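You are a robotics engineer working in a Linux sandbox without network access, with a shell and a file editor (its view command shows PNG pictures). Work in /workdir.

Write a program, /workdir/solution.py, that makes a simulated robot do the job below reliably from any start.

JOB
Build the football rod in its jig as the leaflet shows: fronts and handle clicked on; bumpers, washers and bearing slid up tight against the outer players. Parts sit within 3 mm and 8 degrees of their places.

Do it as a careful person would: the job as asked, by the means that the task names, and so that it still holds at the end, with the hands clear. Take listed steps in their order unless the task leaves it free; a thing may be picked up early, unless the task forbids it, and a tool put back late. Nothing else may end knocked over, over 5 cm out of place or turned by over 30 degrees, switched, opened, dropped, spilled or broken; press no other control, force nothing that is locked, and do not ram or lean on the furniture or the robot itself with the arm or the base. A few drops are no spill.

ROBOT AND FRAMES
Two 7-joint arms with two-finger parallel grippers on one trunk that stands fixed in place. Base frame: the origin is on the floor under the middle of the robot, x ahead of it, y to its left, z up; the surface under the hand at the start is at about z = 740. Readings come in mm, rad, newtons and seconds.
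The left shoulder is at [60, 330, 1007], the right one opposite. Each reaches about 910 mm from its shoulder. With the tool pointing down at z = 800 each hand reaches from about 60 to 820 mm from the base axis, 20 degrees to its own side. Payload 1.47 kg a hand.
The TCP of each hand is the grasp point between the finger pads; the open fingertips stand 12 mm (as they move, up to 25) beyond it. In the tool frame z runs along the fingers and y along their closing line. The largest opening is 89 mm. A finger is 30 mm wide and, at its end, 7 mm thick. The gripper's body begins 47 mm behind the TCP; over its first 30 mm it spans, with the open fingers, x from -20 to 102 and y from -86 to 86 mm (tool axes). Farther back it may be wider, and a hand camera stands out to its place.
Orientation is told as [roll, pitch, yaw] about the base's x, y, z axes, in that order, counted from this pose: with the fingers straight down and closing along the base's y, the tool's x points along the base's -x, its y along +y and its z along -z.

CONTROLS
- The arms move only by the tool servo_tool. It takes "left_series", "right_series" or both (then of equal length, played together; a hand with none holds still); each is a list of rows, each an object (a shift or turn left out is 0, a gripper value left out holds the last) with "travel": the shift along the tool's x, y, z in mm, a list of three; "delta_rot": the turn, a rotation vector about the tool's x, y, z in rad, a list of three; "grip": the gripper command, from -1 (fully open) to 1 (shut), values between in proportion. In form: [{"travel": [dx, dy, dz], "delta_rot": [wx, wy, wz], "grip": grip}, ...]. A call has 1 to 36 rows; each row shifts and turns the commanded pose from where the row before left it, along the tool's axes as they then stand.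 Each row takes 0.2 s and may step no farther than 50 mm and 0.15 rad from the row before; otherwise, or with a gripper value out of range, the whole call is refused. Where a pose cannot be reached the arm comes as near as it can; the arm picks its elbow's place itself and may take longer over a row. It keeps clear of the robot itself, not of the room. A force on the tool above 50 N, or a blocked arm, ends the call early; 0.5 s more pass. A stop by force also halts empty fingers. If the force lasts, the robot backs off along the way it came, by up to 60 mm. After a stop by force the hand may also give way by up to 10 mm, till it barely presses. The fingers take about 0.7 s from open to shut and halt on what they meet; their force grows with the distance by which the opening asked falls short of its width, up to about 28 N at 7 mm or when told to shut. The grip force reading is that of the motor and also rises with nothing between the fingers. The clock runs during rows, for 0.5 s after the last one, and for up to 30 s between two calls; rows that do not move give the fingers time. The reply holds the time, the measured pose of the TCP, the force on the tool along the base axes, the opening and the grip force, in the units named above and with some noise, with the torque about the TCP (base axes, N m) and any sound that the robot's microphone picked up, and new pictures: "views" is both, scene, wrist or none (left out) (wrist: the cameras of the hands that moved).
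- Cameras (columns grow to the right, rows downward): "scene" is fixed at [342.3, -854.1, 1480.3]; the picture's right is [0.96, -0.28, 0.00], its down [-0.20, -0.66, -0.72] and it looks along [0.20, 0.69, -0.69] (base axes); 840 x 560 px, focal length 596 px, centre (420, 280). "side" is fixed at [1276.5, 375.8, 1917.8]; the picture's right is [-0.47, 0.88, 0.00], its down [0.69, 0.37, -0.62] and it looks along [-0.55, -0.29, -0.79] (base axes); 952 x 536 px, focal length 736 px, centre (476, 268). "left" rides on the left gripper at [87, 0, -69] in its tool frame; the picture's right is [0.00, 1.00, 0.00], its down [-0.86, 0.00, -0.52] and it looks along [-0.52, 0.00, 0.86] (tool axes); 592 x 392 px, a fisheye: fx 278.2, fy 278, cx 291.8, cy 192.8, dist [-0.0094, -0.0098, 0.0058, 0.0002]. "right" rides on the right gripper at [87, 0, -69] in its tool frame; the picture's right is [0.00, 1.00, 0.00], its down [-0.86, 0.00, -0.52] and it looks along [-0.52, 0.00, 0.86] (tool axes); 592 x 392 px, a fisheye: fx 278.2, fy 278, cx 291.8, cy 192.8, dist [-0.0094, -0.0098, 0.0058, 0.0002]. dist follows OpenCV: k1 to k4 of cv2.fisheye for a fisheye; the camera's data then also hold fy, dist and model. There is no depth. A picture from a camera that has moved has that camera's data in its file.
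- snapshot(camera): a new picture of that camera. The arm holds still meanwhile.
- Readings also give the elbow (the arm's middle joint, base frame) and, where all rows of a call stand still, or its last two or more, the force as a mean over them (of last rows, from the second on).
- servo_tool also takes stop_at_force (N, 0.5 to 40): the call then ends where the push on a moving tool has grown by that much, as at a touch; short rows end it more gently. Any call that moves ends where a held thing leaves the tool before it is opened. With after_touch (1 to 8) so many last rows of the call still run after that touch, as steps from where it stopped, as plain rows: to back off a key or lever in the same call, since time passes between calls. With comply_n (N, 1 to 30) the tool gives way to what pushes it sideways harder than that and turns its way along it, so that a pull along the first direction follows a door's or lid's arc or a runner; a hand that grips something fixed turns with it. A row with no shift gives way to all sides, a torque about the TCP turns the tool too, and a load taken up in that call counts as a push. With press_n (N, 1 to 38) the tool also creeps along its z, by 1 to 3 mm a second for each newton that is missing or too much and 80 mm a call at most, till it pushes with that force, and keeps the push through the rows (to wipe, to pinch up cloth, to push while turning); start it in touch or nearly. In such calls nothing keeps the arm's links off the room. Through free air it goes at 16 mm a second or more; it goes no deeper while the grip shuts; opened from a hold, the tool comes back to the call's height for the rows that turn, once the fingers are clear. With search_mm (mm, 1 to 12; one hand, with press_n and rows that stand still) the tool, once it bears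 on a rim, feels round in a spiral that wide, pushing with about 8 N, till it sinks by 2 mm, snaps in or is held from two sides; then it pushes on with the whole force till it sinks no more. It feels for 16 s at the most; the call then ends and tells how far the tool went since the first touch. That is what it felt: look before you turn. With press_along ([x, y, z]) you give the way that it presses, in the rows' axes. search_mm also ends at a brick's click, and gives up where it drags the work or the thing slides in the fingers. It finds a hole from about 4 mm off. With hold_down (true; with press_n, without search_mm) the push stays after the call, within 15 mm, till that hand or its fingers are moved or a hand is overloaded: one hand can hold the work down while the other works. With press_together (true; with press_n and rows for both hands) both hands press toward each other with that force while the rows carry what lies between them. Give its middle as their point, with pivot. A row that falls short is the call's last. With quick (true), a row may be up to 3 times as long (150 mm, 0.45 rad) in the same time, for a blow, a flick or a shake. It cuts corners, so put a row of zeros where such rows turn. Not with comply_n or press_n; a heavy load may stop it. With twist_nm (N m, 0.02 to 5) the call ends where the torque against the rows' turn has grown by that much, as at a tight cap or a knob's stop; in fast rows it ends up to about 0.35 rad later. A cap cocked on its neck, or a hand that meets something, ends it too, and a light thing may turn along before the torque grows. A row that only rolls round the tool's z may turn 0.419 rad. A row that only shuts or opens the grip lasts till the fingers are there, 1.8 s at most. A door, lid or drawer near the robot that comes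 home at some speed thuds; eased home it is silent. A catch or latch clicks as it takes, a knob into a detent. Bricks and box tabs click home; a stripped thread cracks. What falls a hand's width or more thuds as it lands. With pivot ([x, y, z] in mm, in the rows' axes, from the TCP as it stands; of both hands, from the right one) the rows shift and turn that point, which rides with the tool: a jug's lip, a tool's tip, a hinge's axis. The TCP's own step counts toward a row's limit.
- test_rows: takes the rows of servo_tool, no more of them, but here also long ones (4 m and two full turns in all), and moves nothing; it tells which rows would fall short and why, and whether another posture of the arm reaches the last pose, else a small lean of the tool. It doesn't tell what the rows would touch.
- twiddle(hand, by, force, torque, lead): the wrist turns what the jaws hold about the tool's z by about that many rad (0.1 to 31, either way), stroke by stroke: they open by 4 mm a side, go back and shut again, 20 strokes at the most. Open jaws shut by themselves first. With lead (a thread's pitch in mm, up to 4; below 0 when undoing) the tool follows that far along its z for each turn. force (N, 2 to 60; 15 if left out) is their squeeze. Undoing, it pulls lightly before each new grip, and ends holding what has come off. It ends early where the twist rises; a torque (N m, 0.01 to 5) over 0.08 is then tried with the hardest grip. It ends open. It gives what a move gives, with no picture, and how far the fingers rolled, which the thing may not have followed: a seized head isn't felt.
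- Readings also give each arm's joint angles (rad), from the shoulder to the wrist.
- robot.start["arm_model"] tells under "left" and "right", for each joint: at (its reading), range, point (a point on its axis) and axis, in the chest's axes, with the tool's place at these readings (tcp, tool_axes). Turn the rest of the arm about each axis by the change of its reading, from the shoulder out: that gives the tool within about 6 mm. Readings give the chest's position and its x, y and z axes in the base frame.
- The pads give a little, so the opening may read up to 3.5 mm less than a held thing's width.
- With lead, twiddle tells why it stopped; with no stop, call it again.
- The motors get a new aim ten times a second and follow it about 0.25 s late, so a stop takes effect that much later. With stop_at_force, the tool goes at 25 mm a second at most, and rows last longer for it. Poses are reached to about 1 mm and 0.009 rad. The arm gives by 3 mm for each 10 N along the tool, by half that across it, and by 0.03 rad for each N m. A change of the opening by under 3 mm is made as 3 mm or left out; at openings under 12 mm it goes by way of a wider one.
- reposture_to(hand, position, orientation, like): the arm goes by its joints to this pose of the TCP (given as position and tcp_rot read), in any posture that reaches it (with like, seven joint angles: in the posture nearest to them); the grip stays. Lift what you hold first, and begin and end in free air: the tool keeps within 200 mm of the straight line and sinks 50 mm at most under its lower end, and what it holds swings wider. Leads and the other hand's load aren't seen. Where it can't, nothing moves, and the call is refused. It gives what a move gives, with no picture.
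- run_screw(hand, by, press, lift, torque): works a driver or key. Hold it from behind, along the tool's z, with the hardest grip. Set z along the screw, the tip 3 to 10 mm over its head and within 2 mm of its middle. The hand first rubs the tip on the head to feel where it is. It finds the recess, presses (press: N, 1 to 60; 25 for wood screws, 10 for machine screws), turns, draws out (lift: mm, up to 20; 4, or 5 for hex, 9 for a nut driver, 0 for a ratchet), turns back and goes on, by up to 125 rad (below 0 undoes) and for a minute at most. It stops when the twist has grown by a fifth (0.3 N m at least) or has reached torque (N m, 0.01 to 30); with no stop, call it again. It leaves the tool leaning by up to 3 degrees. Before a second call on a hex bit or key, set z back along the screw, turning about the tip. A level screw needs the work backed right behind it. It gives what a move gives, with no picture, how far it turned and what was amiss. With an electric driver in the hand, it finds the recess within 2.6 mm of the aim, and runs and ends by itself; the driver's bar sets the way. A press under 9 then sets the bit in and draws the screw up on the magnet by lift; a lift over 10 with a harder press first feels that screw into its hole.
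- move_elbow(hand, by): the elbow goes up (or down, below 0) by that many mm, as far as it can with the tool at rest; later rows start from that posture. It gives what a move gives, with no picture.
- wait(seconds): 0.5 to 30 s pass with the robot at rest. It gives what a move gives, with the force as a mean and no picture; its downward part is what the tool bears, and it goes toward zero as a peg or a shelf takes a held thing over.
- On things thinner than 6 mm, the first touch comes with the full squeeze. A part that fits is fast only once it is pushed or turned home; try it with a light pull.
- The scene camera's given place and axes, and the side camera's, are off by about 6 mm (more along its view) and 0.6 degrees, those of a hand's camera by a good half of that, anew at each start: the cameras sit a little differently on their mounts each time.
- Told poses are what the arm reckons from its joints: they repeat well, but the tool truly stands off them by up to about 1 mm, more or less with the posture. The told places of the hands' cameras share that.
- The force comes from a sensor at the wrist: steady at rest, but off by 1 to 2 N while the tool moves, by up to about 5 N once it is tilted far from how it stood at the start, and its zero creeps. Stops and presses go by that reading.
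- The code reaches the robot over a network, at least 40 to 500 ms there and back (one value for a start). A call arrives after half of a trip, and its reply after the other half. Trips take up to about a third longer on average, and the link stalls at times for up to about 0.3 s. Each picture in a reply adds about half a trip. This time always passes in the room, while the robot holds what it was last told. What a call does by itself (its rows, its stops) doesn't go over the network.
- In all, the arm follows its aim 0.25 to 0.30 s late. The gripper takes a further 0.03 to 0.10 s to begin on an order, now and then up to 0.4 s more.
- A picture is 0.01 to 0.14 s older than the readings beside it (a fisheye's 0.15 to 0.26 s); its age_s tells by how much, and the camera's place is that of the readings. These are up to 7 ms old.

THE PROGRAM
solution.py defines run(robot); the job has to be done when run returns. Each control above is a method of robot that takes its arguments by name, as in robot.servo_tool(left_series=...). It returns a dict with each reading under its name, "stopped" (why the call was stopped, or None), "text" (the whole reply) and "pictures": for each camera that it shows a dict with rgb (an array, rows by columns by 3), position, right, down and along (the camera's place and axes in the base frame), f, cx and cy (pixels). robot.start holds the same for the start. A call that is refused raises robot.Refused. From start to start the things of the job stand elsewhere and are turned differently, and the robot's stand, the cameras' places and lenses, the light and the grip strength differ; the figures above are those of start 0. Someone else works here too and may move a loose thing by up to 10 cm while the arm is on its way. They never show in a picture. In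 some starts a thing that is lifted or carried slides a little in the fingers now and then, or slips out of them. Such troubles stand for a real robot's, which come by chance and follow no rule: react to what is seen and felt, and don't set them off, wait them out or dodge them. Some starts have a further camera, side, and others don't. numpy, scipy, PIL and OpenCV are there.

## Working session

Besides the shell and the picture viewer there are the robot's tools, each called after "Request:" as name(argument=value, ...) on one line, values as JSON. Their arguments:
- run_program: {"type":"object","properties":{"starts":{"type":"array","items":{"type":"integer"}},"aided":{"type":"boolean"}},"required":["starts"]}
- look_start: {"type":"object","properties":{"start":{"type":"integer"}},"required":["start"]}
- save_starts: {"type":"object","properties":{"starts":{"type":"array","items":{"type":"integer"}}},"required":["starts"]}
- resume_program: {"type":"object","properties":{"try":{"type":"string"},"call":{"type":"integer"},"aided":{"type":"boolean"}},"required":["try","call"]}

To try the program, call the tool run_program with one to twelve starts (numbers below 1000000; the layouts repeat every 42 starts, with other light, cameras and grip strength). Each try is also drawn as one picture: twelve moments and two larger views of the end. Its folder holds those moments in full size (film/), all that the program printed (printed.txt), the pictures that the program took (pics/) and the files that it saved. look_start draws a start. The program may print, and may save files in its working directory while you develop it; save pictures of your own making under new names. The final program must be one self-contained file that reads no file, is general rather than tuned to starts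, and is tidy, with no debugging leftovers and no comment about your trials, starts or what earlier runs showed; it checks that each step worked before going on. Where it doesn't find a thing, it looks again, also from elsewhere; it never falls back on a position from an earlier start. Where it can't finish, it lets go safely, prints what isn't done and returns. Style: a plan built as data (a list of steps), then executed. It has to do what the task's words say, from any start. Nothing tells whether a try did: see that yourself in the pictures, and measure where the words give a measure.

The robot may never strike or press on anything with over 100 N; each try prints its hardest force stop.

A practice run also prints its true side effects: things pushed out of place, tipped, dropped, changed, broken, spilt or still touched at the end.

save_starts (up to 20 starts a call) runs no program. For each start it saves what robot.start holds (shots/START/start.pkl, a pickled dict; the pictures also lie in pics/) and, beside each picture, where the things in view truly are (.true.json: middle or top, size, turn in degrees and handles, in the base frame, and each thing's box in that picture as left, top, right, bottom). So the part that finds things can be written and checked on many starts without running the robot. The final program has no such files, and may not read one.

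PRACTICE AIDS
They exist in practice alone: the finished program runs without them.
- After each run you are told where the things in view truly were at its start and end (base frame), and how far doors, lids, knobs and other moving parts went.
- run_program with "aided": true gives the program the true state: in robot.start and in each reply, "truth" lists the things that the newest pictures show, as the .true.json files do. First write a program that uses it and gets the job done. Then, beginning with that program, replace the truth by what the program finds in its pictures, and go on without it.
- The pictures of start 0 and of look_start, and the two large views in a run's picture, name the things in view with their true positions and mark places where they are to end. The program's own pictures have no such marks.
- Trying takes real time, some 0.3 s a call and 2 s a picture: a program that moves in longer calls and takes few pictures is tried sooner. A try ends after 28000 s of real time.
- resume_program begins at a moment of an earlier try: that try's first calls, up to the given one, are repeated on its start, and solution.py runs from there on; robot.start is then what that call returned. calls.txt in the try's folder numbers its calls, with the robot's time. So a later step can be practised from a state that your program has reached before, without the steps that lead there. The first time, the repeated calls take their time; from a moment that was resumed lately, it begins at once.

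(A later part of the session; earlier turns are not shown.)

```bash
cd /workdir && cat src/20_vision.py src/30_hands.py
```

```text
# ---------------------------------------------------------------- pictures

def white_balance(picture):
    """The colour of the picture's nearly neutral parts, which are mostly the table."""
    rgb = np.asarray(picture["rgb"], np.float32)[::4, ::4].reshape(-1, 3)
    neutral = rgb[(rgb.min(1) > 15) & (rgb.max(1) < 245) & (rgb[:, 0] < 1.6 * rgb[:, 2]) & (rgb[:, 0] > 0.8 * rgb[:, 2])]
    return np.median(neutral / neutral.mean(1, keepdims=True), axis=0) if len(neutral) else np.ones(3, np.float32)


class View:
    """A picture with its lens, the pose of its camera and the boxes of the robot that hide parts of it."""

    def __init__(self, picture, balance, mount=np.eye(4), blockers=()):
        self.rgb = cv2.GaussianBlur(np.asarray(picture["rgb"], np.float32) / balance, (0, 0), 0.7)
        self.focal = np.array([picture["f"], picture.get("fy", picture["f"])])
        self.centre = np.array([picture["cx"], picture["cy"]])
        self.dist = picture["dist"] if picture.get("model") == "fisheye" else None
        turn = Rotation.from_matrix(np.c_[picture["right"], picture["down"], picture["along"]])
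        self.told = pose(picture["position"], turn.as_rotvec())
        self.pose = self.told @ mount
        self.blockers = list(blockers)

    @property
    def eye(self):
        return self.pose[:3, 3]

    def lens(self, q):
        """Pixels of points in the camera's frame."""
        if self.dist is None:
            return self.centre + self.focal * q[..., :2] / np.maximum(q[..., 2:], 1.0)
        r = np.maximum(np.hypot(q[..., 0], q[..., 1]), 1e-9)
        angle = np.arctan2(r, q[..., 2])
        bend = 1 + sum(k * angle ** (2 * i + 2) for i, k in enumerate(self.dist))
        return self.centre + self.focal * q[..., :2] * (angle * bend / r)[..., None]

    def pixels(self, points):
        return self.lens(apply(inverse(self.pose), points))

    def shows(self, pixels, margin=2):
        size = np.array(self.rgb.shape[1::-1])
        inside = np.all((pixels > margin) & (pixels < size - 1 - margin), axis=-1)
        if self.dist is not None:
            inside &= np.linalg.norm((pixels - self.centre) / self.focal, axis=-1) < 1.03 - margin / self.focal[0]
        return inside

    def sample(self, pixels):
        grid = np.asarray(pixels, np.float32).reshape(len(pixels), -1, 2)
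        colours = cv2.remap(self.rgb, grid, None, cv2.INTER_CUBIC, borderMode=cv2.BORDER_REPLICATE)
        return np.maximum(colours, 0).reshape(np.shape(pixels)[:-1] + (3,))

    def hidden(self, points, others=()):
        """Which points of the base frame lie behind the robot's boxes or the other boxes."""
        boxes = np.array([*self.blockers, *others]).reshape(-1, 4, 4)
        back = np.linalg.inv(boxes)
        eye = (back[:, :3, :3] @ self.eye + back[:, :3, 3])[:, None]
        rate = (points - self.eye) @ back[:, :3, :3].swapaxes(1, 2) + 1e-12
        near, far = (-np.sign(rate) - eye) / rate, (np.sign(rate) - eye) / rate
        return np.any((near.max(-1) < np.minimum(far.min(-1), 1)) & (near.max(-1) > 0), axis=0)


def likeness(rgb, colour):
    """A number that is higher on the named colour than on what lies round it."""
    r, g, b = np.moveaxis(rgb, -1, 0)
    total = r + g + b + 25
    light, red, yellow = np.log(total), (r - g) / total, (g - b) / total
    warmth = red + yellow
    return {"blue": lambda: -3 * warmth,
            "orange": lambda: 3 * red,
            "tan": lambda: 0.4 * light - 5 * np.abs(warmth - 0.12),
            "wood": lambda: -4 * np.abs(warmth - 0.17),
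            "brown": lambda: -9 * np.hypot(red - 0.115, yellow - 0.07),
            "white": lambda: light - 3 * np.abs(warmth),
            "black": lambda: -light - 2 * np.abs(warmth),
            "light": lambda: light,
            "warm": lambda: 4 * warmth}[colour]()


def contrast(inside, outside, colour):
    """How much an edge looks like the border of that colour. Metal and holes show any change."""
    if colour in ("metal", "hole"):
        return np.hypot(contrast(inside, outside, "light"), contrast(inside, outside, "warm"))
    return likeness(inside, colour) - likeness(outside, colour)


def model_edges(view, solids, T, others=(), spacing=3.0):
    """Visible outline points of a model at pose T, in the model's frame, with tangents, normals and colours."""
    eye = apply(inverse(T), view.eye)
    found = []
    for solid in solids:
        if solid.colour:
            per_pixel = np.linalg.norm(np.clip(eye, solid.points.min(0), solid.points.max(0)) - eye) / view.focal[0]
            points, tangents, normals = solid.outline(eye, spacing * per_pixel)
            found.append((points, tangents, normals, np.full(len(points), solid.colour, object)))
    points, tangents, normals, colours = (np.concatenate(part) for part in zip(*found))
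    keep = view.shows(view.pixels(apply(T, points)), 4)
    points, tangents, normals, colours = points[keep], tangents[keep], normals[keep], colours[keep]
    reach = np.linalg.norm(points - eye, axis=1)
    probes = points + np.array([-1.5, -0.3, 0.3, 2.0])[:, None, None] * normals * (reach / view.focal[0])[:, None]
    entries = np.array([solid.entry(eye, probes.reshape(-1, 3)) for solid in solids]).reshape(len(solids), 4, -1)
    depth = (entries.min(0) - 1) * reach
    same = np.isfinite(depth) & (np.array([solid.colour for solid in solids], object)[entries.argmin(0)] == colours)
    keep = same[:2].all(0) & (~same[2:] & (depth[2:] > -3)).all(0)
    keep &= ~view.hidden(apply(T, probes[::3].reshape(-1, 3)), others).reshape(2, -1).any(0)
    return points[keep], tangents[keep], normals[keep], colours[keep]


def match_edges(view, edges, T, radius):
    """Looks across each outline point for its edge: model points, pixels, normals and weights."""
    points, tangents, normals, colours = edges
    at = view.pixels(apply(T, points))
    along = unit(view.pixels(apply(T, points + 0.1 * tangents)) - at)
    across = along[:, ::-1] * (1, -1)
    across *= np.sign(np.sum(across * (view.pixels(apply(T, points + 0.1 * normals)) - at), 1))[:, None]
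    offsets = np.arange(-radius - 2, radius + 2.01, 0.5)
    line = at[:, None] + offsets[:, None] * across[:, None]
    rgb = sum(view.sample(line + side * along[:, None]) for side in (-1, 0, 1)) / 3
    drop = np.zeros((len(points), len(offsets) - 6))
    for colour in set(colours):
        drop[colours == colour] = np.clip(contrast(rgb[colours == colour, :-6], rgb[colours == colour, 6:], colour), 0, 1)
    slope = np.linalg.norm(rgb[:, 2:-4] - rgb[:, 4:-2], axis=-1)
    offsets = offsets[3:-3]
    peak = (slope[:, 1:-1] >= slope[:, :-2]) & (slope[:, 1:-1] > slope[:, 2:])
    score = peak * (drop * np.sqrt(slope))[:, 1:-1] * np.exp(-0.7 * (offsets[1:-1] / radius) ** 2)
    best, rows = score.argmax(1) + 1, np.arange(len(points))
    before, top, after = (slope[rows, best + i] for i in (-1, 0, 1))
    offset = offsets[best] + np.clip(0.25 * (after - before) / np.maximum(2 * top - before - after, 1e-6), -0.3, 0.3)
    weight = np.clip((drop[rows, best] - 0.06) / 0.3, 0, 1) * np.clip(top / 5, 0, 1) * (score.max(1) > 0)
    return points, at + offset[:, None] * across, across, weight


class Fit:
    """Fits a model's outline to pictures.

    place(x, view) gives the model's pose in the camera's frame for the parameters x, which start
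    at zero and are expected within sigma. agreement is the share of the outline that was found."""

    def __init__(self, views, solids, place, sigma, radii=(8, 5, 3, 2), others=()):
        sigma = np.asarray(sigma, float)
        x = np.zeros(len(sigma))
        self.x, self.agreement, self.count = x, 0.0, 0
        for radius in radii:
            matches = []
            for view in views:
                T = view.pose @ place(x, view)
                edges = model_edges(view, solids, T, others)
                if len(edges[0]):
                    matches.append((view, *match_edges(view, edges, T, radius)))
            if not matches:
                return
            weight = np.concatenate([match[4] for match in matches])

            def misses(x):
                return np.concatenate([np.sum((view.lens(apply(place(x, view), points)) - pixels) * across, 1)
                                       for view, points, pixels, across, _ in matches])

            miss = misses(x)
            slopes = np.array([(misses(x + 1e-3 * s) - miss) * 1e3 for s in np.diag(sigma)]).T
            for scale in radius * np.array([0.6, 0.4, 0.25, 0.25]):
                w = 0.5 * weight / (1 + (miss / scale) ** 2) ** 2
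                normal = slopes.T @ (w[:, None] * slopes) + np.eye(len(x))
                x = x - sigma * np.linalg.solve(normal, slopes.T @ (w * miss) + x / sigma)
                miss = misses(x)
        self.matches, self.miss = matches, miss
        self.x, self.count = x, len(weight)
        self.agreement = float(np.sum((weight > 0.2) & (np.abs(miss) < 1.2)) / max(len(weight), 25))


def fit_pose(views, solids, T, sigma, radii=(8, 5, 3, 2), others=(), frame=None):
    """Fits a model near the pose T. sigma holds shifts along and turns about the axes of frame (or of T)."""
    middle = T if frame is None else frame
    local = inverse(middle) @ T
    fit = Fit(views, solids, lambda x, view: inverse(view.pose) @ middle @ pose(x[:3], x[3:]) @ local,
              np.maximum(sigma, 1e-6), radii, others)
    fit.pose = middle @ pose(fit.x[:3], fit.x[3:]) @ local
    return fit


def best_fit(views, solids, starts, *arguments):
    """The best of the fits from several poses."""
    return max((fit_pose(views, solids, T, *arguments) for T in starts), key=lambda fit: fit.agreement)


class Scan:
    """Searches a picture for a model's outline on a map of the level at the given height.

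    What lies behind the masks (boxes) counts as unseen."""

    PITCH, CELL, WAYS = 1.5, 48, 16

    def __init__(self, view, middle, reach, height, size, masks=()):
        self.view, self.height, self.maps = view, height, {}
        self.border = int(1.3 * size / self.PITCH) + 30
        self.cells = np.ceil(2 * np.array(reach) / self.PITCH / self.CELL).astype(int)
        shape = self.cells * self.CELL + 2 * self.border
        self.origin = np.array(middle[:2]) - shape * self.PITCH / 2
        grid = np.moveaxis(np.indices(shape), 0, -1) * self.PITCH + self.origin
        pixels = view.pixels(np.dstack([grid, np.full(shape, height)]))
        self.rgb, self.seen = cv2.GaussianBlur(view.sample(pixels), (0, 0), 0.6), view.shows(pixels).astype(np.uint8)
        for mask in (*masks, *view.blockers):
            points = box_corners([mask])
            if points[:, 2].max() < view.eye[2] - 10:
                cv2.fillConvexPoly(self.seen, cv2.convexHull(self.on_map(points)[:, ::-1].astype(np.int32)), 0)

    def edge_map(self, colour, way):
        if (colour, way) not in self.maps:
            step = 1.6 * np.array([np.sin(2 * np.pi * way / self.WAYS), np.cos(2 * np.pi * way / self.WAYS)])
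            outside, inside = (cv2.warpAffine(self.rgb, np.c_[np.eye(2), s], self.rgb.shape[1::-1]) for s in (-step, step))
            strength = np.clip((contrast(inside, outside, colour) - 0.05) / 0.25, 0, 1).astype(np.float32) * self.seen
            self.maps[colour, way] = cv2.GaussianBlur(cv2.dilate(strength, np.ones((2, 2))), (0, 0), 0.8).astype(np.float16)
        return self.maps[colour, way]

    def on_map(self, points):
        eye = self.view.eye
        level = eye + (points - eye) * ((self.height - eye[2]) / (points[:, 2] - eye[2]))[:, None]
        return (level[:, :2] - self.origin) / self.PITCH

    def run(self, solids, stances, colour=None):
        """The best (score, pose) of each cell. Stances are poses over the origin; cells without the colour are left out."""
        found, half = [], self.CELL // 2
        for cell in np.ndindex(*self.cells):
            i, j = self.border + half + self.CELL * np.array(cell)
            window = np.s_[i - half - 6:i + half + 6, j - half - 6:j + half + 6]
            if np.sum(self.seen[window] * (likeness(self.rgb[window], colour) > 0.5 if colour else 1)) >= 25:
                place = (*(self.origin + self.PITCH * np.array([i, j])), 0)
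                found.append(max((self.try_stance(solids, shifted(T, place)) for T in stances), key=lambda result: result[0]))
        return sorted(found, key=lambda result: -result[0])

    def try_stance(self, solids, T):
        points, tangents, normals, colours = model_edges(self.view, solids, T, spacing=5.0)
        at = self.on_map(apply(T, points))
        across = (self.on_map(apply(T, points + tangents)) - at)[:, ::-1] * (1, -1)
        across *= np.sign(np.sum(across * (self.on_map(apply(T, points + normals)) - at), 1))[:, None]
        ways = np.round(np.arctan2(across[:, 1], across[:, 0]) * self.WAYS / (2 * np.pi)).astype(int) % self.WAYS
        total = np.zeros((self.CELL, self.CELL), np.float32)
        for (i, j), colour, way in zip(np.round(at).astype(int) - self.CELL // 2, colours, ways):
            window = self.edge_map(colour, way)[max(i, 0):i + self.CELL, max(j, 0):j + self.CELL]
            if window.shape == total.shape:
                total += window
        best = np.array(np.unravel_index(total.argmax(), total.shape)) - self.CELL // 2
        return total.max() / max(len(points) + 5, 20), shifted(T, (*(self.PITCH * best), 0))


def striped(view, T):
    """Whether the player at T shows the stripes of a front."""
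    along, across = np.meshgrid(np.arange(-2, 27, 2.0), np.arange(-11, 11.1, 1.0))
    chest = view.sample(view.pixels(apply(T, np.dstack([along, across, np.full_like(along, HALF)]))))
    orange = np.median(likeness(chest, "orange"), axis=1)
    return max(orange[:8].min(), orange[-8:].min()) < 0.55 * orange[9:14].mean()


def find_hole(view, rod, y, reach=10.0):
    """How clearly a hole shows near y on the rod, how far along from y it is, and how far it is rolled from the top.

    The reflections on the rod run along it, so only the rim of a hole changes the picture along the rod."""
    step, radius = 0.25, 2.7
    eye = apply(inverse(rod), view.eye)
    rolls = np.arctan2(eye[0], eye[2]) + np.arange(-1.2, 1.2, step / ROD_RADIUS)
    shifts = np.arange(-reach - 5, reach + 5, step)
    roll, shift = np.meshgrid(rolls, shifts)
    skin = view.sample(view.pixels(apply(rod, np.dstack([ROD_RADIUS * np.sin(roll), y + shift, ROD_RADIUS * np.cos(roll)]))))
    change = np.zeros(roll.shape, np.float32)
    change[2:-2] = np.tanh(contrast(skin[4:], skin[:-4], "metal") / 0.35)
    across, along = step * (np.indices((33, 33))[::-1] - 16)
    off = np.hypot(ROD_RADIUS * np.sin(across / ROD_RADIUS), along)
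    rim = np.exp(-((off - radius) / 0.4) ** 2) * np.abs(along)
    score = cv2.filter2D(change - np.median(change, axis=0), -1, rim / rim.sum(), borderType=cv2.BORDER_CONSTANT)
    i, j = np.unravel_index(score.argmax(), score.shape)
    return score[i, j], shifts[i], rolls[j]


# ---------------------------------------------------------------- the hands

OPEN = 88.8
SPAN = 636.0
CAMERA = np.array([87.0, 0.0, -69.0])


class Trouble(Exception):
    """A step went otherwise than planned."""


def tip_length(width):
    """How far the fingertips stand beyond the TCP at an opening."""
    return np.sqrt(55.0 ** 2 - (width / 2 - 9.0) ** 2) - 29.9


def finger_boxes(width):
    """The fingers, their links and the palm, in the tool's frame."""
    half, tip = width / 2, tip_length(width)
    parts = [((-15, 15), (half, half + 7), (tip - 10, tip)), ((-15, 15), (half, half + 12), (tip - 45, tip - 10)),
             ((-16, 16), (half - 2, half + 24), (tip - 60, tip - 45)), ((-18, 18), (0, half + 45), (tip - 105, tip - 60))]
    return np.array([box(xs, side * np.array(ys), zs) for xs, ys, zs in parts for side in (-1, 1)])


@lru_cache(64)
def gripper_boxes(width):
    body = [box((-20, 102), (-50, 50), (-77, -47)), box((-45, 110), (-52, 52), (-140, -77)), box((-60, 60), (-60, 60), (-300, -140))]
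    return np.concatenate([finger_boxes(width), body])


def tool_pose(position, yaw, lean=(0, 0, 0)):
    """Fingers down, turned by yaw and then leant by a rotation vector of the base frame."""
    return pose(position, lean) @ pose(turn=(0, 0, yaw)) @ TOOL_DOWN


def yaw_and_lean(T):
    axis = np.cross(-Z, T[:3, 2])
    lean = unit(axis) * np.arctan2(np.linalg.norm(axis), -T[2, 2])
    return yaw_of(pose(turn=-lean) @ T @ TOOL_DOWN), lean


class Hand:
    """One arm with its gripper and camera. load is the thing it holds, held that thing's pose in the tool's frame."""

    def __init__(self, rig, name):
        self.rig, self.name = rig, name
        self.side = 1 if name == "left" else -1
        self.shoulder = np.add(rig.reading["chest position"], rig.reading["arm_model"][name]["point"][0])
        self.mount, self.balance = np.eye(4), white_balance(rig.reading["pictures"][name])
        self.load, self.held = None, None
        self.aim = self.tool
        self.yaw = self.wound_yaw(self.aim)

    @property
    def tool(self):
        turn = Rotation.from_euler("xyz", self.rig.reading[self.name + "_tcp_rot"]).as_rotvec()
        return pose(self.rig.reading[self.name + "_position"], turn) @ TOOL_DOWN

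    @property
    def width(self):
        return self.rig.reading[self.name + "_width"]

    @property
    def grip_force(self):
        return self.rig.reading[self.name + "_grip_force"]

    @property
    def force(self):
        return np.array(self.rig.reading[self.name + "_wrist_force"], float)

    def posture(self, position, axis, yaw):
        """How far the wrist is from the shoulder (the arm spans 648 mm) and the last joint from its stop (0 to 2 pi)."""
        out = position - 247 * axis - self.shoulder
        along = out @ axis
        aside = np.sqrt(np.maximum(np.sum(out ** 2, -1) - along ** 2, 0))
        return np.hypot(along, aside - 76), self.side * (yaw - np.arctan2(out[..., 1], out[..., 0]))

    def wound_yaw(self, T):
        """The yaw of a tool pose, counted the way round that the last joint allows."""
        yaw = yaw_and_lean(T)[0]
        return yaw - self.side * 2 * np.pi * np.floor((self.posture(T[:3, 3], T[:3, 2], yaw)[1] + 0.3) / (2 * np.pi))

    def stretch(self, T):
        return self.posture(T[:3, 3], T[:3, 2], 0)[0]

    def reaches(self, T, span=SPAN):
        stretch, turn = self.posture(T[:3, 3], T[:3, 2], self.wound_yaw(T))
        return 130 < stretch < span and 0.12 < turn < 2 * np.pi - 0.45

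    def drawn_in(self, T):
        """The tool pose, moved level toward the shoulder if it is out of reach."""
        return shifted(T, 1.2 * max(self.stretch(T) - SPAN - 4, 0) * unit((self.shoulder - T[:3, 3]) * (1, 1, 0)))

    def boxes(self, width):
        """The gripper at an opening, with its load, in the tool's frame."""
        gripper = gripper_boxes(round(width))
        return np.concatenate([gripper, self.held @ self.load.kind.boxes]) if self.load else gripper

    def line(self, start, yaw, goal, step, count=None):
        """Poses from start to goal, turning the way that the wrist allows, and the yaw at the end."""
        lean, (end_yaw, end_lean) = yaw_and_lean(start)[1], yaw_and_lean(goal)
        turn = wrap(end_yaw - yaw)
        if abs(turn) > 0.35:
            turn = self.wound_yaw(goal) - yaw
        swing = np.hypot(turn, np.linalg.norm(end_lean - lean)) + 0.4 * min(abs(turn), np.linalg.norm(end_lean - lean))
        count = count or int(max(distance(start, goal) / step, swing / 0.13)) + 1
        poses = [tool_pose(start[:3, 3] + (goal[:3, 3] - start[:3, 3]) * s, yaw + turn * s, lean + (end_lean - lean) * s)
                 for s in np.arange(1, count + 1) / count]
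        return poses, yaw + turn

    def move(self, *goals, step=45.0, width=None, **options):
        return self.rig.move({self: goals}, step, width, **options)

    def settle(self, goal, tolerance=0.5):
        return self.rig.settle({self: goal}, tolerance)

    def grip(self, width):
        self.rig.grip([self], width)
        return self.width

    def view(self, picture):
        return View(picture, self.balance, self.mount, self.tool @ finger_boxes(self.width))

    def look(self):
        time.sleep(0.25)  # a picture is that much older than its readings
        self.rig.reading.update(self.rig.robot.snapshot(camera=self.name))
        return self.view(self.rig.reading["pictures"][self.name])


class Rig:
    """The robot with its latest readings."""

    def __init__(self, robot):
        self.robot, self.reading = robot, dict(robot.start)
        self.left, self.right = Hand(self, "left"), Hand(self, "right")
        self.hands = (self.left, self.right)
        self.snapped = False

    def send(self, series, **options):
        reply = self.robot.servo_tool(**{hand.name + "_series": rows for hand, rows in series.items()}, **options)
        self.reading.update(reply)
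        self.snapped |= any(line.startswith("heard") and "snap" in line for line in reply["text"].splitlines())
        for hand in self.hands:
            if hand.load:
                hand.load.pose = hand.tool @ hand.held
        return reply["stopped"]

    def grip(self, hands, width):
        self.send({hand: [{"grip": float(np.clip(1 - 2 * width / OPEN, -1, 1))}] for hand in hands})

    def move(self, goals, step=45.0, width=None, **options):
        """Moves one hand or both through their goal poses. Returns why it was stopped, or None."""
        paths = {hand: [hand.aim] for hand in goals}
        yaws = {hand: hand.yaw for hand in goals}
        for leg in zip(*goals.values()):
            count = max(len(hand.line(paths[hand][-1], yaws[hand], goal, step)[0]) for hand, goal in zip(goals, leg))
            for hand, goal in zip(goals, leg):
                poses, yaws[hand] = hand.line(paths[hand][-1], yaws[hand], goal, step, count)
                paths[hand] += poses
        length = len(next(iter(paths.values())))
        for first in range(0, length - 1, 36):
            series = {}
            for hand, path in paths.items():
                steps = [inverse(a) @ b for a, b in zip(path[first:first + 36], path[first + 1:])]
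                series[hand] = [{"travel": T[:3, 3].tolist(), "delta_rot": turn_of(T).tolist()} for T in steps]
                if width is not None:
                    series[hand][0]["grip"] = float(np.clip(1 - 2 * width / OPEN, -1, 1))
            stopped = self.send(series, **options)
            for hand, path in paths.items():
                self.track(hand, path[first:first + 37], stopped or "press_n" in options)
            if stopped:
                return stopped
        return None

    @staticmethod
    def track(hand, path, cut_short):
        """Keeps up with where the arm is commanded to be, which its readings scatter round."""
        reached = min(range(len(path)), key=lambda i: np.linalg.norm((path[i] - hand.tool) * (100, 100, 100, 1)))
        for T in path[1:reached + 1] + [hand.tool]:
            hand.yaw += wrap(yaw_and_lean(T)[0] - hand.yaw)
        off = inverse(path[-1]) @ hand.tool
        loaded = np.linalg.norm(hand.force) > 4
        share = 1.0 if cut_short or (np.linalg.norm(off[:3, 3]) > 2.5 and not loaded) else 0.0 if loaded else 0.3
        hand.aim = path[-1] @ pose(share * off[:3, 3], share * turn_of(off))

    def settle(self, goals, tolerance=0.5):
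        """Moves to the goals and trims the positions until the readings agree with them."""
        stopped = self.move({hand: [goal] for hand, goal in goals.items()}, 25.0)
        for _ in range(3):
            offs = {hand: goal[:3, 3] - hand.tool[:3, 3] for hand, goal in goals.items()}
            trims = {hand: [shifted(hand.aim, 0.6 * off)] for hand, off in offs.items() if np.linalg.norm(off) > tolerance}
            if stopped or not trims:
                break
            stopped = self.move(trims)
        return stopped
```

```bash
cd /workdir && cat src/40_bench.py
```

```text
# ---------------------------------------------------------------- what is known of the table

FLAT = (4, 4, 0.3, 0.003, 0.003, 0.06)
FREE = (8, 8, 8, 0.25, 0.25, 0.25)


class Thing:
    """A thing with its pose, which is None while unknown. It is loose until it is built in."""

    def __init__(self, kind):
        self.kind, self.pose, self.loose = kind, None, True


class Bench:
    """The things on the table and the two hands over it."""

    def __init__(self, robot):
        self.rig = Rig(robot)
        self.jig, self.rack, self.rest, self.leaflet, self.rod = (Thing(kind) for kind in (JIG, RACK, REST, LEAFLET, ROD))
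        self.players = [Thing(kind) for kind in (BACK, FRONT) for _ in NESTS]
        self.fittings = [Thing(kind) for kind, _ in RACK_SEATS]
        self.parts = [*self.players, *self.fittings, self.rod]
        self.tried = []

    def hand(self, side):
        return self.rig.left if side > 0 else self.rig.right

    def loose(self, kind):
        return [thing for thing in self.parts if thing.kind is kind and thing.loose]

    def boxes(self, *without, among=None):
        things = among or (*self.parts, self.jig, self.rack, self.rest, self.leaflet)
        return np.array([B for thing in things if thing.pose is not None and thing not in without
                         for B in thing.pose @ thing.kind.boxes]).reshape(-1, 4, 4)

    def room(self, *without):
        """The boxes that a hand must keep clear of."""
        return np.concatenate([[TABLE_BOX], self.boxes(*without)])

    def fit(self, thing, views, T, sigma, radii=(8, 5, 3, 2), frame=None):
        return fit_pose(views, thing.kind.solids, T, sigma, radii, self.boxes(thing), frame)

    def drift(self, view):
        """How the jig in this picture stands off its known pose: the error of the arm in this posture."""
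        fit = self.fit(self.jig, [view], self.jig.pose, (1.5, 1.5, 0.5, 0, 0, 0.002), (5, 3, 2))
        return fit.pose @ inverse(self.jig.pose) if fit.agreement > 0.55 and fit.count > 50 else np.eye(4)

    def refit(self, thing, view):
        """Corrects the pose of a thing at rest from a close picture. False if it is not there."""
        fit = self.fit(thing, [view], thing.pose, FLAT, (14, 8, 5, 3, 2), pose(thing.pose[:3, 3]))
        if fit.agreement > 0.45:
            thing.pose = fit.pose
        return fit.agreement > 0.45

    def taken(self, thing, T):
        """Whether another part is already known to lie at T."""
        return any(other is not thing and other.pose is not None and other.kind is thing.kind and distance(other.pose, T) < 12
                   for other in self.parts)


# ---------------------------------------------------------------- moving about

def at_height(T, height):
    return shifted(T, max(height - T[2, 3], 0) * Z)


def high_route(bench, hand, goal, width):
    """Up, across and down, at the lowest height at which the empty hand is clear of all things."""
    start, body, room = hand.aim, hand.boxes(width), bench.room()
    for height in np.arange(min(TABLE + 125, goal[2, 3] + distance(start, goal)), TABLE + 400, 6):
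        up, over = (hand.drawn_in(at_height(T, height)) for T in (start, goal))
        if all(clearance(T @ body, room, 15) >= 15 for T in [up, *hand.line(up, hand.yaw, over, 12)[0]]):
            return [T for T, beside in ((up, start), (over, goal)) if distance(T, beside) > 0.5] + [goal]
    raise Trouble("there is no free way for the hand")


CELL = 5.0
GRID = np.moveaxis(np.mgrid[150:1000:CELL, -720:680:CELL], 0, -1)


def paint(image, points, value):
    cv2.fillConvexPoly(image, cv2.convexHull(np.round(points[:, 1::-1]).astype(np.int32)), value)


def height_map(boxes):
    """The top of what stands in or close by each cell of the grid; a half may lie anywhere."""
    tops = np.full(GRID.shape[:2], TABLE + HALF, np.float32)
    for points in sorted((box_corners([B]) for B in boxes), key=lambda points: points[:, 2].max()):
        paint(tops, (points[:, :2] - GRID[0, 0]) / CELL, max(points[:, 2].max(), TABLE + HALF))
    return cv2.dilate(tops, np.ones((5, 5)))


def carrying_map(hand, tops, poses, yaws):
    """For each cell, how high the TCP must be to take these orientations, and the cost: how far the load could fall."""
    heights = []
    for B in hand.boxes(hand.width):
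        outlines, shape = [box_corners([B]) @ T[:3, :3].T for T in poses], np.zeros((141, 141), np.uint8)
        for points in outlines:
            paint(shape, points / CELL + 70, 1)
        heights.append(cv2.dilate(tops, shape) - np.min(outlines, axis=(0, 1))[2] + 5)
    heights = np.max(heights, axis=0)
    costs = 1 + (cv2.blur(heights, (7, 7)) - heights.min()) / 6 + 3 * ((GRID[..., 0] < 290) | (np.abs(GRID[..., 1]) > 540))
    for T, yaw in zip(poses, yaws):
        stretch, turn = hand.posture(np.dstack([GRID, heights]), T[:3, 2], yaw)
        costs += 30 * (np.maximum(stretch - SPAN - 4, 0) + (np.abs(turn - 3) > 3))
    return heights.ravel(), costs.ravel()


def cheapest_ways(costs, T):
    """The cost of getting from the cell under T to every cell, and the cell that each is entered from."""
    cells = np.arange(costs.size).reshape(GRID.shape[:2])
    links = [(cells[:-1], cells[1:], 1), (cells[:, :-1], cells[:, 1:], 1),
             (cells[:-1, :-1], cells[1:, 1:], 1.41), (cells[:-1, 1:], cells[1:, :-1], 1.41)]
    graph = sum(csr_matrix((length * (costs[a] + costs[b]).ravel() / 2, (a.ravel(), b.ravel())), (costs.size,) * 2) for a, b, length in links)
    return dijkstra(graph, False, np.linalg.norm(GRID - T[:2, 3], axis=-1).argmin(), True)


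def low_route(bench, hand, start, goal):
    """The way for a loaded hand: low over the table, round things rather than over them, turning where there is room."""
    tops = height_map(bench.boxes(hand.load))
    turning, end_yaw = hand.line(start, hand.yaw, goal, np.inf)
    turning = [start, *turning]
    yaws = np.linspace(hand.yaw, end_yaw, len(turning))
    first, swing, last = (carrying_map(hand, tops, turning[part], yaws[part]) for part in (np.s_[:1], np.s_[:], np.s_[-1:]))
    (coming, back), (going, on) = cheapest_ways(first[1], start), cheapest_ways(last[1], goal)
    spot = np.argmin(1.001 * coming + going + len(turning) * swing[1])

    def stand(T, cell, height):
        return shifted(T, (*GRID.reshape(-1, 2)[cell], height) - T[:3, 3])

    def leg(T, heights, links):
        cells = [spot]
        while links[cells[-1]] >= 0:
            cells.append(links[cells[-1]])
        poses = [stand(T, cells[i], heights[cells[max(i - 3, 0):i + 4]].max()) for i in range(0, len(cells) - 2, 3)]
        return poses + [at_height(T, heights[cells[-5:]].max())]

    swung = [stand(T, spot, swing[0][spot]) for T in turning] if len(turning) > 2 else []
    path = [start]
    for T in [*leg(start, first[0], back)[::-1], *swung, *leg(goal, last[0], on)]:
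        if distance(T, path[-1]) > 3 or angle_between(T, path[-1]) > 0.02:
            path.append(T)
    return path[1:] + [goal]


def park(bench, hand):
    goal = tool_pose((330, hand.side * 480, TABLE + 260), hand.side * np.pi / 2)
    if distance(hand.tool, goal) > 20:
        go(bench, hand, goal)


def go(bench, hand, goal, width=None):
    stopped = hand.move(*high_route(bench, hand, goal, width or hand.width), width=width)
    if stopped or distance(hand.tool, goal) > 8:
        raise Trouble(f"the {hand.name} hand did not arrive ({stopped or 'out of reach'})")


def travel(bench, hand, goal, width=None):
    """Takes the hand to a pose, with the other one out of its way."""
    park(bench, bench.hand(-hand.side))
    go(bench, hand, goal, width)


def viewpoint(bench, hand, point, away, yaws, leans=(0, 0.3, 0.6)):
    """A free tool pose from which the camera sees the point from that far away, or None."""
    outward = np.cross(unit((point - hand.shoulder) * (1, 1, 0)), Z)
    for lean, yaw in product(leans, yaws):
        T = tool_pose(point, yaw, lean * outward) @ pose(away * np.array([0.34, 0, -0.94]) - CAMERA)
        if hand.reaches(T) and clearance(T @ gripper_boxes(OPEN), bench.room(), 15) >= 15:
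            return T
    return None


def look_at(bench, point, away, yaws=(np.pi, 0, np.pi / 2, -np.pi / 2), leans=(0, 0.3, 0.6), hands=None):
    """A picture of the point from the nearest hand that can take it."""
    for hand in hands or sorted(bench.rig.hands, key=lambda hand: np.linalg.norm(hand.tool[:3, 3] - point)):
        T = viewpoint(bench, hand, point, away, yaws, leans)
        if T is not None:
            travel(bench, hand, T, max(hand.width, 60))
            return hand.look()
    raise Trouble("no hand can look there")


# ---------------------------------------------------------------- finding things

def turns(count, T):
    return [pose(turn=(0, 0, 2 * np.pi * i / count)) @ T for i in range(count)]


def askew(most, step, height):
    return [flat_pose(0, 0, height, yaw) for yaw in np.arange(-most, most + step / 2, step)]


def stances(kind):
    """The ways a part can rest on the table over the origin, in groups that differ only by a turn."""
    if kind in (BACK, FRONT):
        ways = [(48, (0, 0, 0)), (48, np.pi * X)]
    elif kind is HANDLE:
        ways = [(48, (0, 0, 0))]
    else:
        ways = [(24, (0, 0, 0)), (1, -np.pi / 2 * X)] + [(12, -0.9 * X)] * (kind is WASHER)
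    return [turns(count, grounded(kind, pose(turn=turn))) for count, turn in ways]


def grounded(kind, T, level=TABLE):
    """The pose raised or lowered so that the part touches that level."""
    return shifted(T, (level - min(apply(T, solid.points)[:, 2].min() for solid in kind.solids if solid.colour)) * Z)


def levelled(kind, T):
    """The pose with the part's axis, or its face, turned level or upright, whichever is nearer."""
    axis = T[:3, 2] if kind in (BACK, FRONT) else T[:3, 1]
    goal = np.sign(axis[2]) * Z if abs(axis[2]) > 0.7 else unit(axis * (1, 1, 0))
    middle = box_corners(T @ kind.boxes).mean(0)
    return pose(middle, unit(np.cross(axis, goal)) * np.arccos(min(axis @ goal, 1))) @ pose(-middle) @ T


def find_jig(bench):
    """Finds the jig in the hands' pictures, from higher up if need be."""
    views = [hand.view(bench.rig.reading["pictures"][hand.name]) for hand in bench.rig.hands]
    for y in (None, 0, 200, -200):
        if y is not None:
            views = [look_at(bench, np.array([520, y, TABLE]), 400, (0, np.pi / 2, -np.pi / 2))]
        for view in views:
            found = Scan(view, (570, 30), (140, 250), TABLE + RIM, 215).run(JIG.solids, askew(0.2, 0.025, TABLE))
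            if found and found[0][0] > 0.65:
                bench.jig.pose = bench.fit(bench.jig, [view], found[0][1], (5, 5, 0, 0, 0, 0.03)).pose
                return
    raise Trouble("the jig is not to be seen")


def calibrate(bench, side):
    """Learns how a hand's camera sits on its mount from pictures of the jig."""
    hand, jig = bench.hand(side), bench.jig
    nest = apply(jig.pose, (0, side * NESTS[0], RIM))
    views = [look_at(bench, nest, 145, [side * yaw], [lean], [hand])
             for yaw, lean in ((0.3, 0), (np.pi / 2, 0), (np.pi, 0), (np.pi, 0.5))]
    start = max((bench.fit(jig, views[2:3], jig.pose @ pose((x, y, 0)), (6, 6, 3, 0, 0, 0.02), (14, 8, 5, 3))
                 for x, y in product((-7, 0, 7), repeat=2)), key=lambda fit: fit.agreement).pose
    start = shifted(start, (TABLE - start[2, 3]) * Z)
    fit = Fit(views, JIG.solids, lambda x, view: inverse(view.told @ pose(x[4:7], x[7:])) @ start @ flat_pose(*x[:4]),
              (5, 5, 1, 0.02, 4, 4, 4, 0.01, 0.01, 0.01), (24, 14, 8, 5, 3, 2))
    if fit.agreement < 0.65:
        raise Trouble("the pictures of the jig do not agree")
    hand.mount, jig.pose = pose(fit.x[4:7], fit.x[7:]), start @ flat_pose(*fit.x[:4])


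def find_rack_and_rod(bench):
    """Finds the rack with the fittings and the rod on its rest; the leaflet stands behind that."""
    jig = bench.jig.pose
    for side, away, y in ((-1, 300, -40), (1, 260, 0), (-1, 230, -90)):
        view = look_at(bench, apply(jig, (120, y, 24)), away, [0], hands=[bench.hand(side)])
        racks = Scan(view, apply(jig, (125, -45, 0)), (70, 140), TABLE + 24, 215).run(FULL_RACK, askew(0.21, 0.015, TABLE))
        rods = Scan(view, apply(jig, (205, -40, 0)), (70, 140), TABLE + 28, ROD_END).run(
            ROD_WITH_REST, askew(0.12, 0.008, TABLE + ROD_ON_REST))
        if racks[0][0] > 0.42 and rods[0][0] > 0.42:
            break
    else:
        raise Trouble("the rack and the rod are not to be seen")
    bench.rack.pose = fit_pose([view], FULL_RACK, racks[0][1], (4, 4, 0, 0, 0, 0.02), (5, 3, 2), bench.boxes()).pose
    for thing, (_, seat) in zip(bench.fittings, RACK_SEATS):
        thing.pose = bench.rack.pose @ seat
    bench.rod.pose = fit_pose([view], ROD_WITH_REST, rods[0][1], (3, 0, 0, 0, 0, 0.01), (4, 3, 2)).pose
    bench.leaflet.pose = shifted(bench.rod.pose, -ROD_ON_REST * Z)
    find_sleeve(bench)
    bench.rest.pose = bench.leaflet.pose = shifted(bench.rod.pose, -ROD_ON_REST * Z)


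def find_sleeve(bench):
    """Fixes the rod's place along its length by its black end."""
    rod = bench.rod
    sleeve = rod.pose @ pose((0, SLEEVE / 2 - ROD_END, 0))
    view = look_at(bench, sleeve[:3, 3], 220, (0, -np.pi / 2), hands=[bench.rig.right])
    found = Scan(view, sleeve[:3, 3], (30, 140), sleeve[2, 3], SLEEVE).run(SLEEVE_END, [shifted(sleeve, sleeve[:3, 3] * (-1, -1, 0))])
    for _, T in found[:4]:
        fit = best_fit([view], SLEEVE_END, [T @ pose(x * X) for x in (-5, 0, 5)], (3, 3, 0, 0, 0, 0.005), (5, 3, 2))
        along = apply(inverse(sleeve), fit.pose[:3, 3])
        if fit.agreement > 0.55 and abs(along[0]) < 8:
            rod.pose = rod.pose @ pose((0, along[1], 0))
            return
    raise Trouble("the rod's black end is not to be seen")


def spot_players(bench, view, middle, reach):
    """Notes where the halves that are not known yet lie in a picture, each right side up."""
    for _ in range(2):
        scan = Scan(view, middle, reach, TABLE + 10, 60, bench.boxes(among=bench.players))
        for score, T in scan.run(BACK.solids, turns(48, pose(TABLE * Z)), "orange"):
            T = fit_pose([view], BACK.solids, T, FLAT, (5, 3, 2)).pose
            unknown = [thing for thing in bench.loose(FRONT if striped(view, T) else BACK) if thing.pose is None]
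            if score > 0.4 and unknown and clearance(T @ BACK.boxes, bench.boxes(), 1) > -4:
                fit = bench.fit(unknown[0], [view], T, FLAT, (4, 3, 2))
                if fit.agreement > 0.5:
                    unknown[0].pose = fit.pose


def find_players(bench, kind, side):
    """Looks over one side of the table for the halves that lie there."""
    for x, y, yaw in ((520, 330, 0), (450, 280, np.pi), (640, 460, 0), (400, 480, np.pi)):
        if all(thing.pose is not None for thing in bench.loose(kind)):
            return
        view = look_at(bench, np.array([x, side * y, TABLE]), 340, [yaw, side * np.pi / 2], hands=[bench.hand(side)])
        spot_players(bench, view, (580, side * 340), (320, 280))


def examine(bench, thing, guess):
    """Looks closely from two sides at what may be the thing, in any pose near the guess. True if it is."""
    kind, point = thing.kind, guess[:3, 3]
    try:
        views = [look_at(bench, point, 170, yaws) for yaws in ((np.pi, 0, 0.8, -0.8), (np.pi / 2, -np.pi / 2, 2.4, -2.4))]
    except Trouble:
        return False
    starts, room = [guess], bench.room(thing)
    near_jig = clearance(guess @ kind.boxes, bench.boxes(among=[bench.jig]), 70) < 70
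    for rise, view in product((0, PLATE, 30, BED + 8) if near_jig else (0,), views):
        scan = Scan(view, point, (35, 35), TABLE + rise + 12, 60, bench.boxes(thing, among=bench.parts) if not rise else ())
        starts += [T for group in stances(kind) for _, T in scan.run(kind.solids, [shifted(T, rise * Z) for T in group])]
    if kind is HANDLE:
        starts += [T @ pose(turn=np.pi * Z) for T in starts]
    fits = [bench.fit(thing, views, T, FREE, (12, 8, 5, 3, 2, 2)) for T in starts]
    fits = [fit for fit in fits if fit.count > 40 and abs(clearance(fit.pose @ kind.boxes, room, 7)) < 7 and not bench.taken(thing, fit.pose)]
    best = max(fits, key=lambda fit: fit.agreement, default=None)
    if best is None or best.agreement < 0.55:
        return False
    thing.pose, flat = best.pose, levelled(kind, best.pose)
    for level in (TABLE, TABLE + PLATE):
        T = grounded(kind, flat, level)
        if distance(T, flat) < 4 and angle_between(T, best.pose) < 0.2:
            fit = bench.fit(thing, views, T, FLAT, (4, 3, 2), pose(T[:3, 3]))
            if fit.agreement > best.agreement - 0.06:
                thing.pose = fit.pose
    return True


def search(bench, thing, near):
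    """Looks for a part, first round the point and then over the whole table."""
    thing.pose = None
    places = sorted(product((330, 520, 720), (-480, -240, 0, 240, 480)), key=lambda place: np.linalg.norm(place - near[:2]))
    tried = []
    for (x, y), yaws in [(near[:2], (np.pi, 0.8, -0.8)), *((place, (0, np.pi / 2, -np.pi / 2, np.pi)) for place in (near[:2], *places))]:
        try:
            view = look_at(bench, np.array([x, y, TABLE]), 260, yaws)
        except Trouble:
            continue
        scan = Scan(view, (x, y), (170, 170), TABLE + 12, 60, bench.boxes(among=bench.parts))
        colour = "orange" if thing in bench.players else None
        for score, T in scan.run(thing.kind.solids, sum(stances(thing.kind), []), colour)[:2]:
            if score > 0.4 and all(distance(T, other) > 20 for other in tried):
                tried.append(T)
                if examine(bench, thing, T):
                    return
    raise Trouble(f"a {thing.kind.name} is nowhere to be seen")


def look_round(bench, point):
    """Sees whether the loose parts near a point still lie where they were, and looks for those that do not."""
    for thing in [*bench.players, *bench.fittings]:
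        if thing.loose and thing.pose is not None and np.linalg.norm(thing.pose[:3, 3] - point) < 170:
            if not bench.refit(thing, look_at(bench, thing.pose[:3, 3], 180)):
                search(bench, thing, thing.pose[:3, 3])
```

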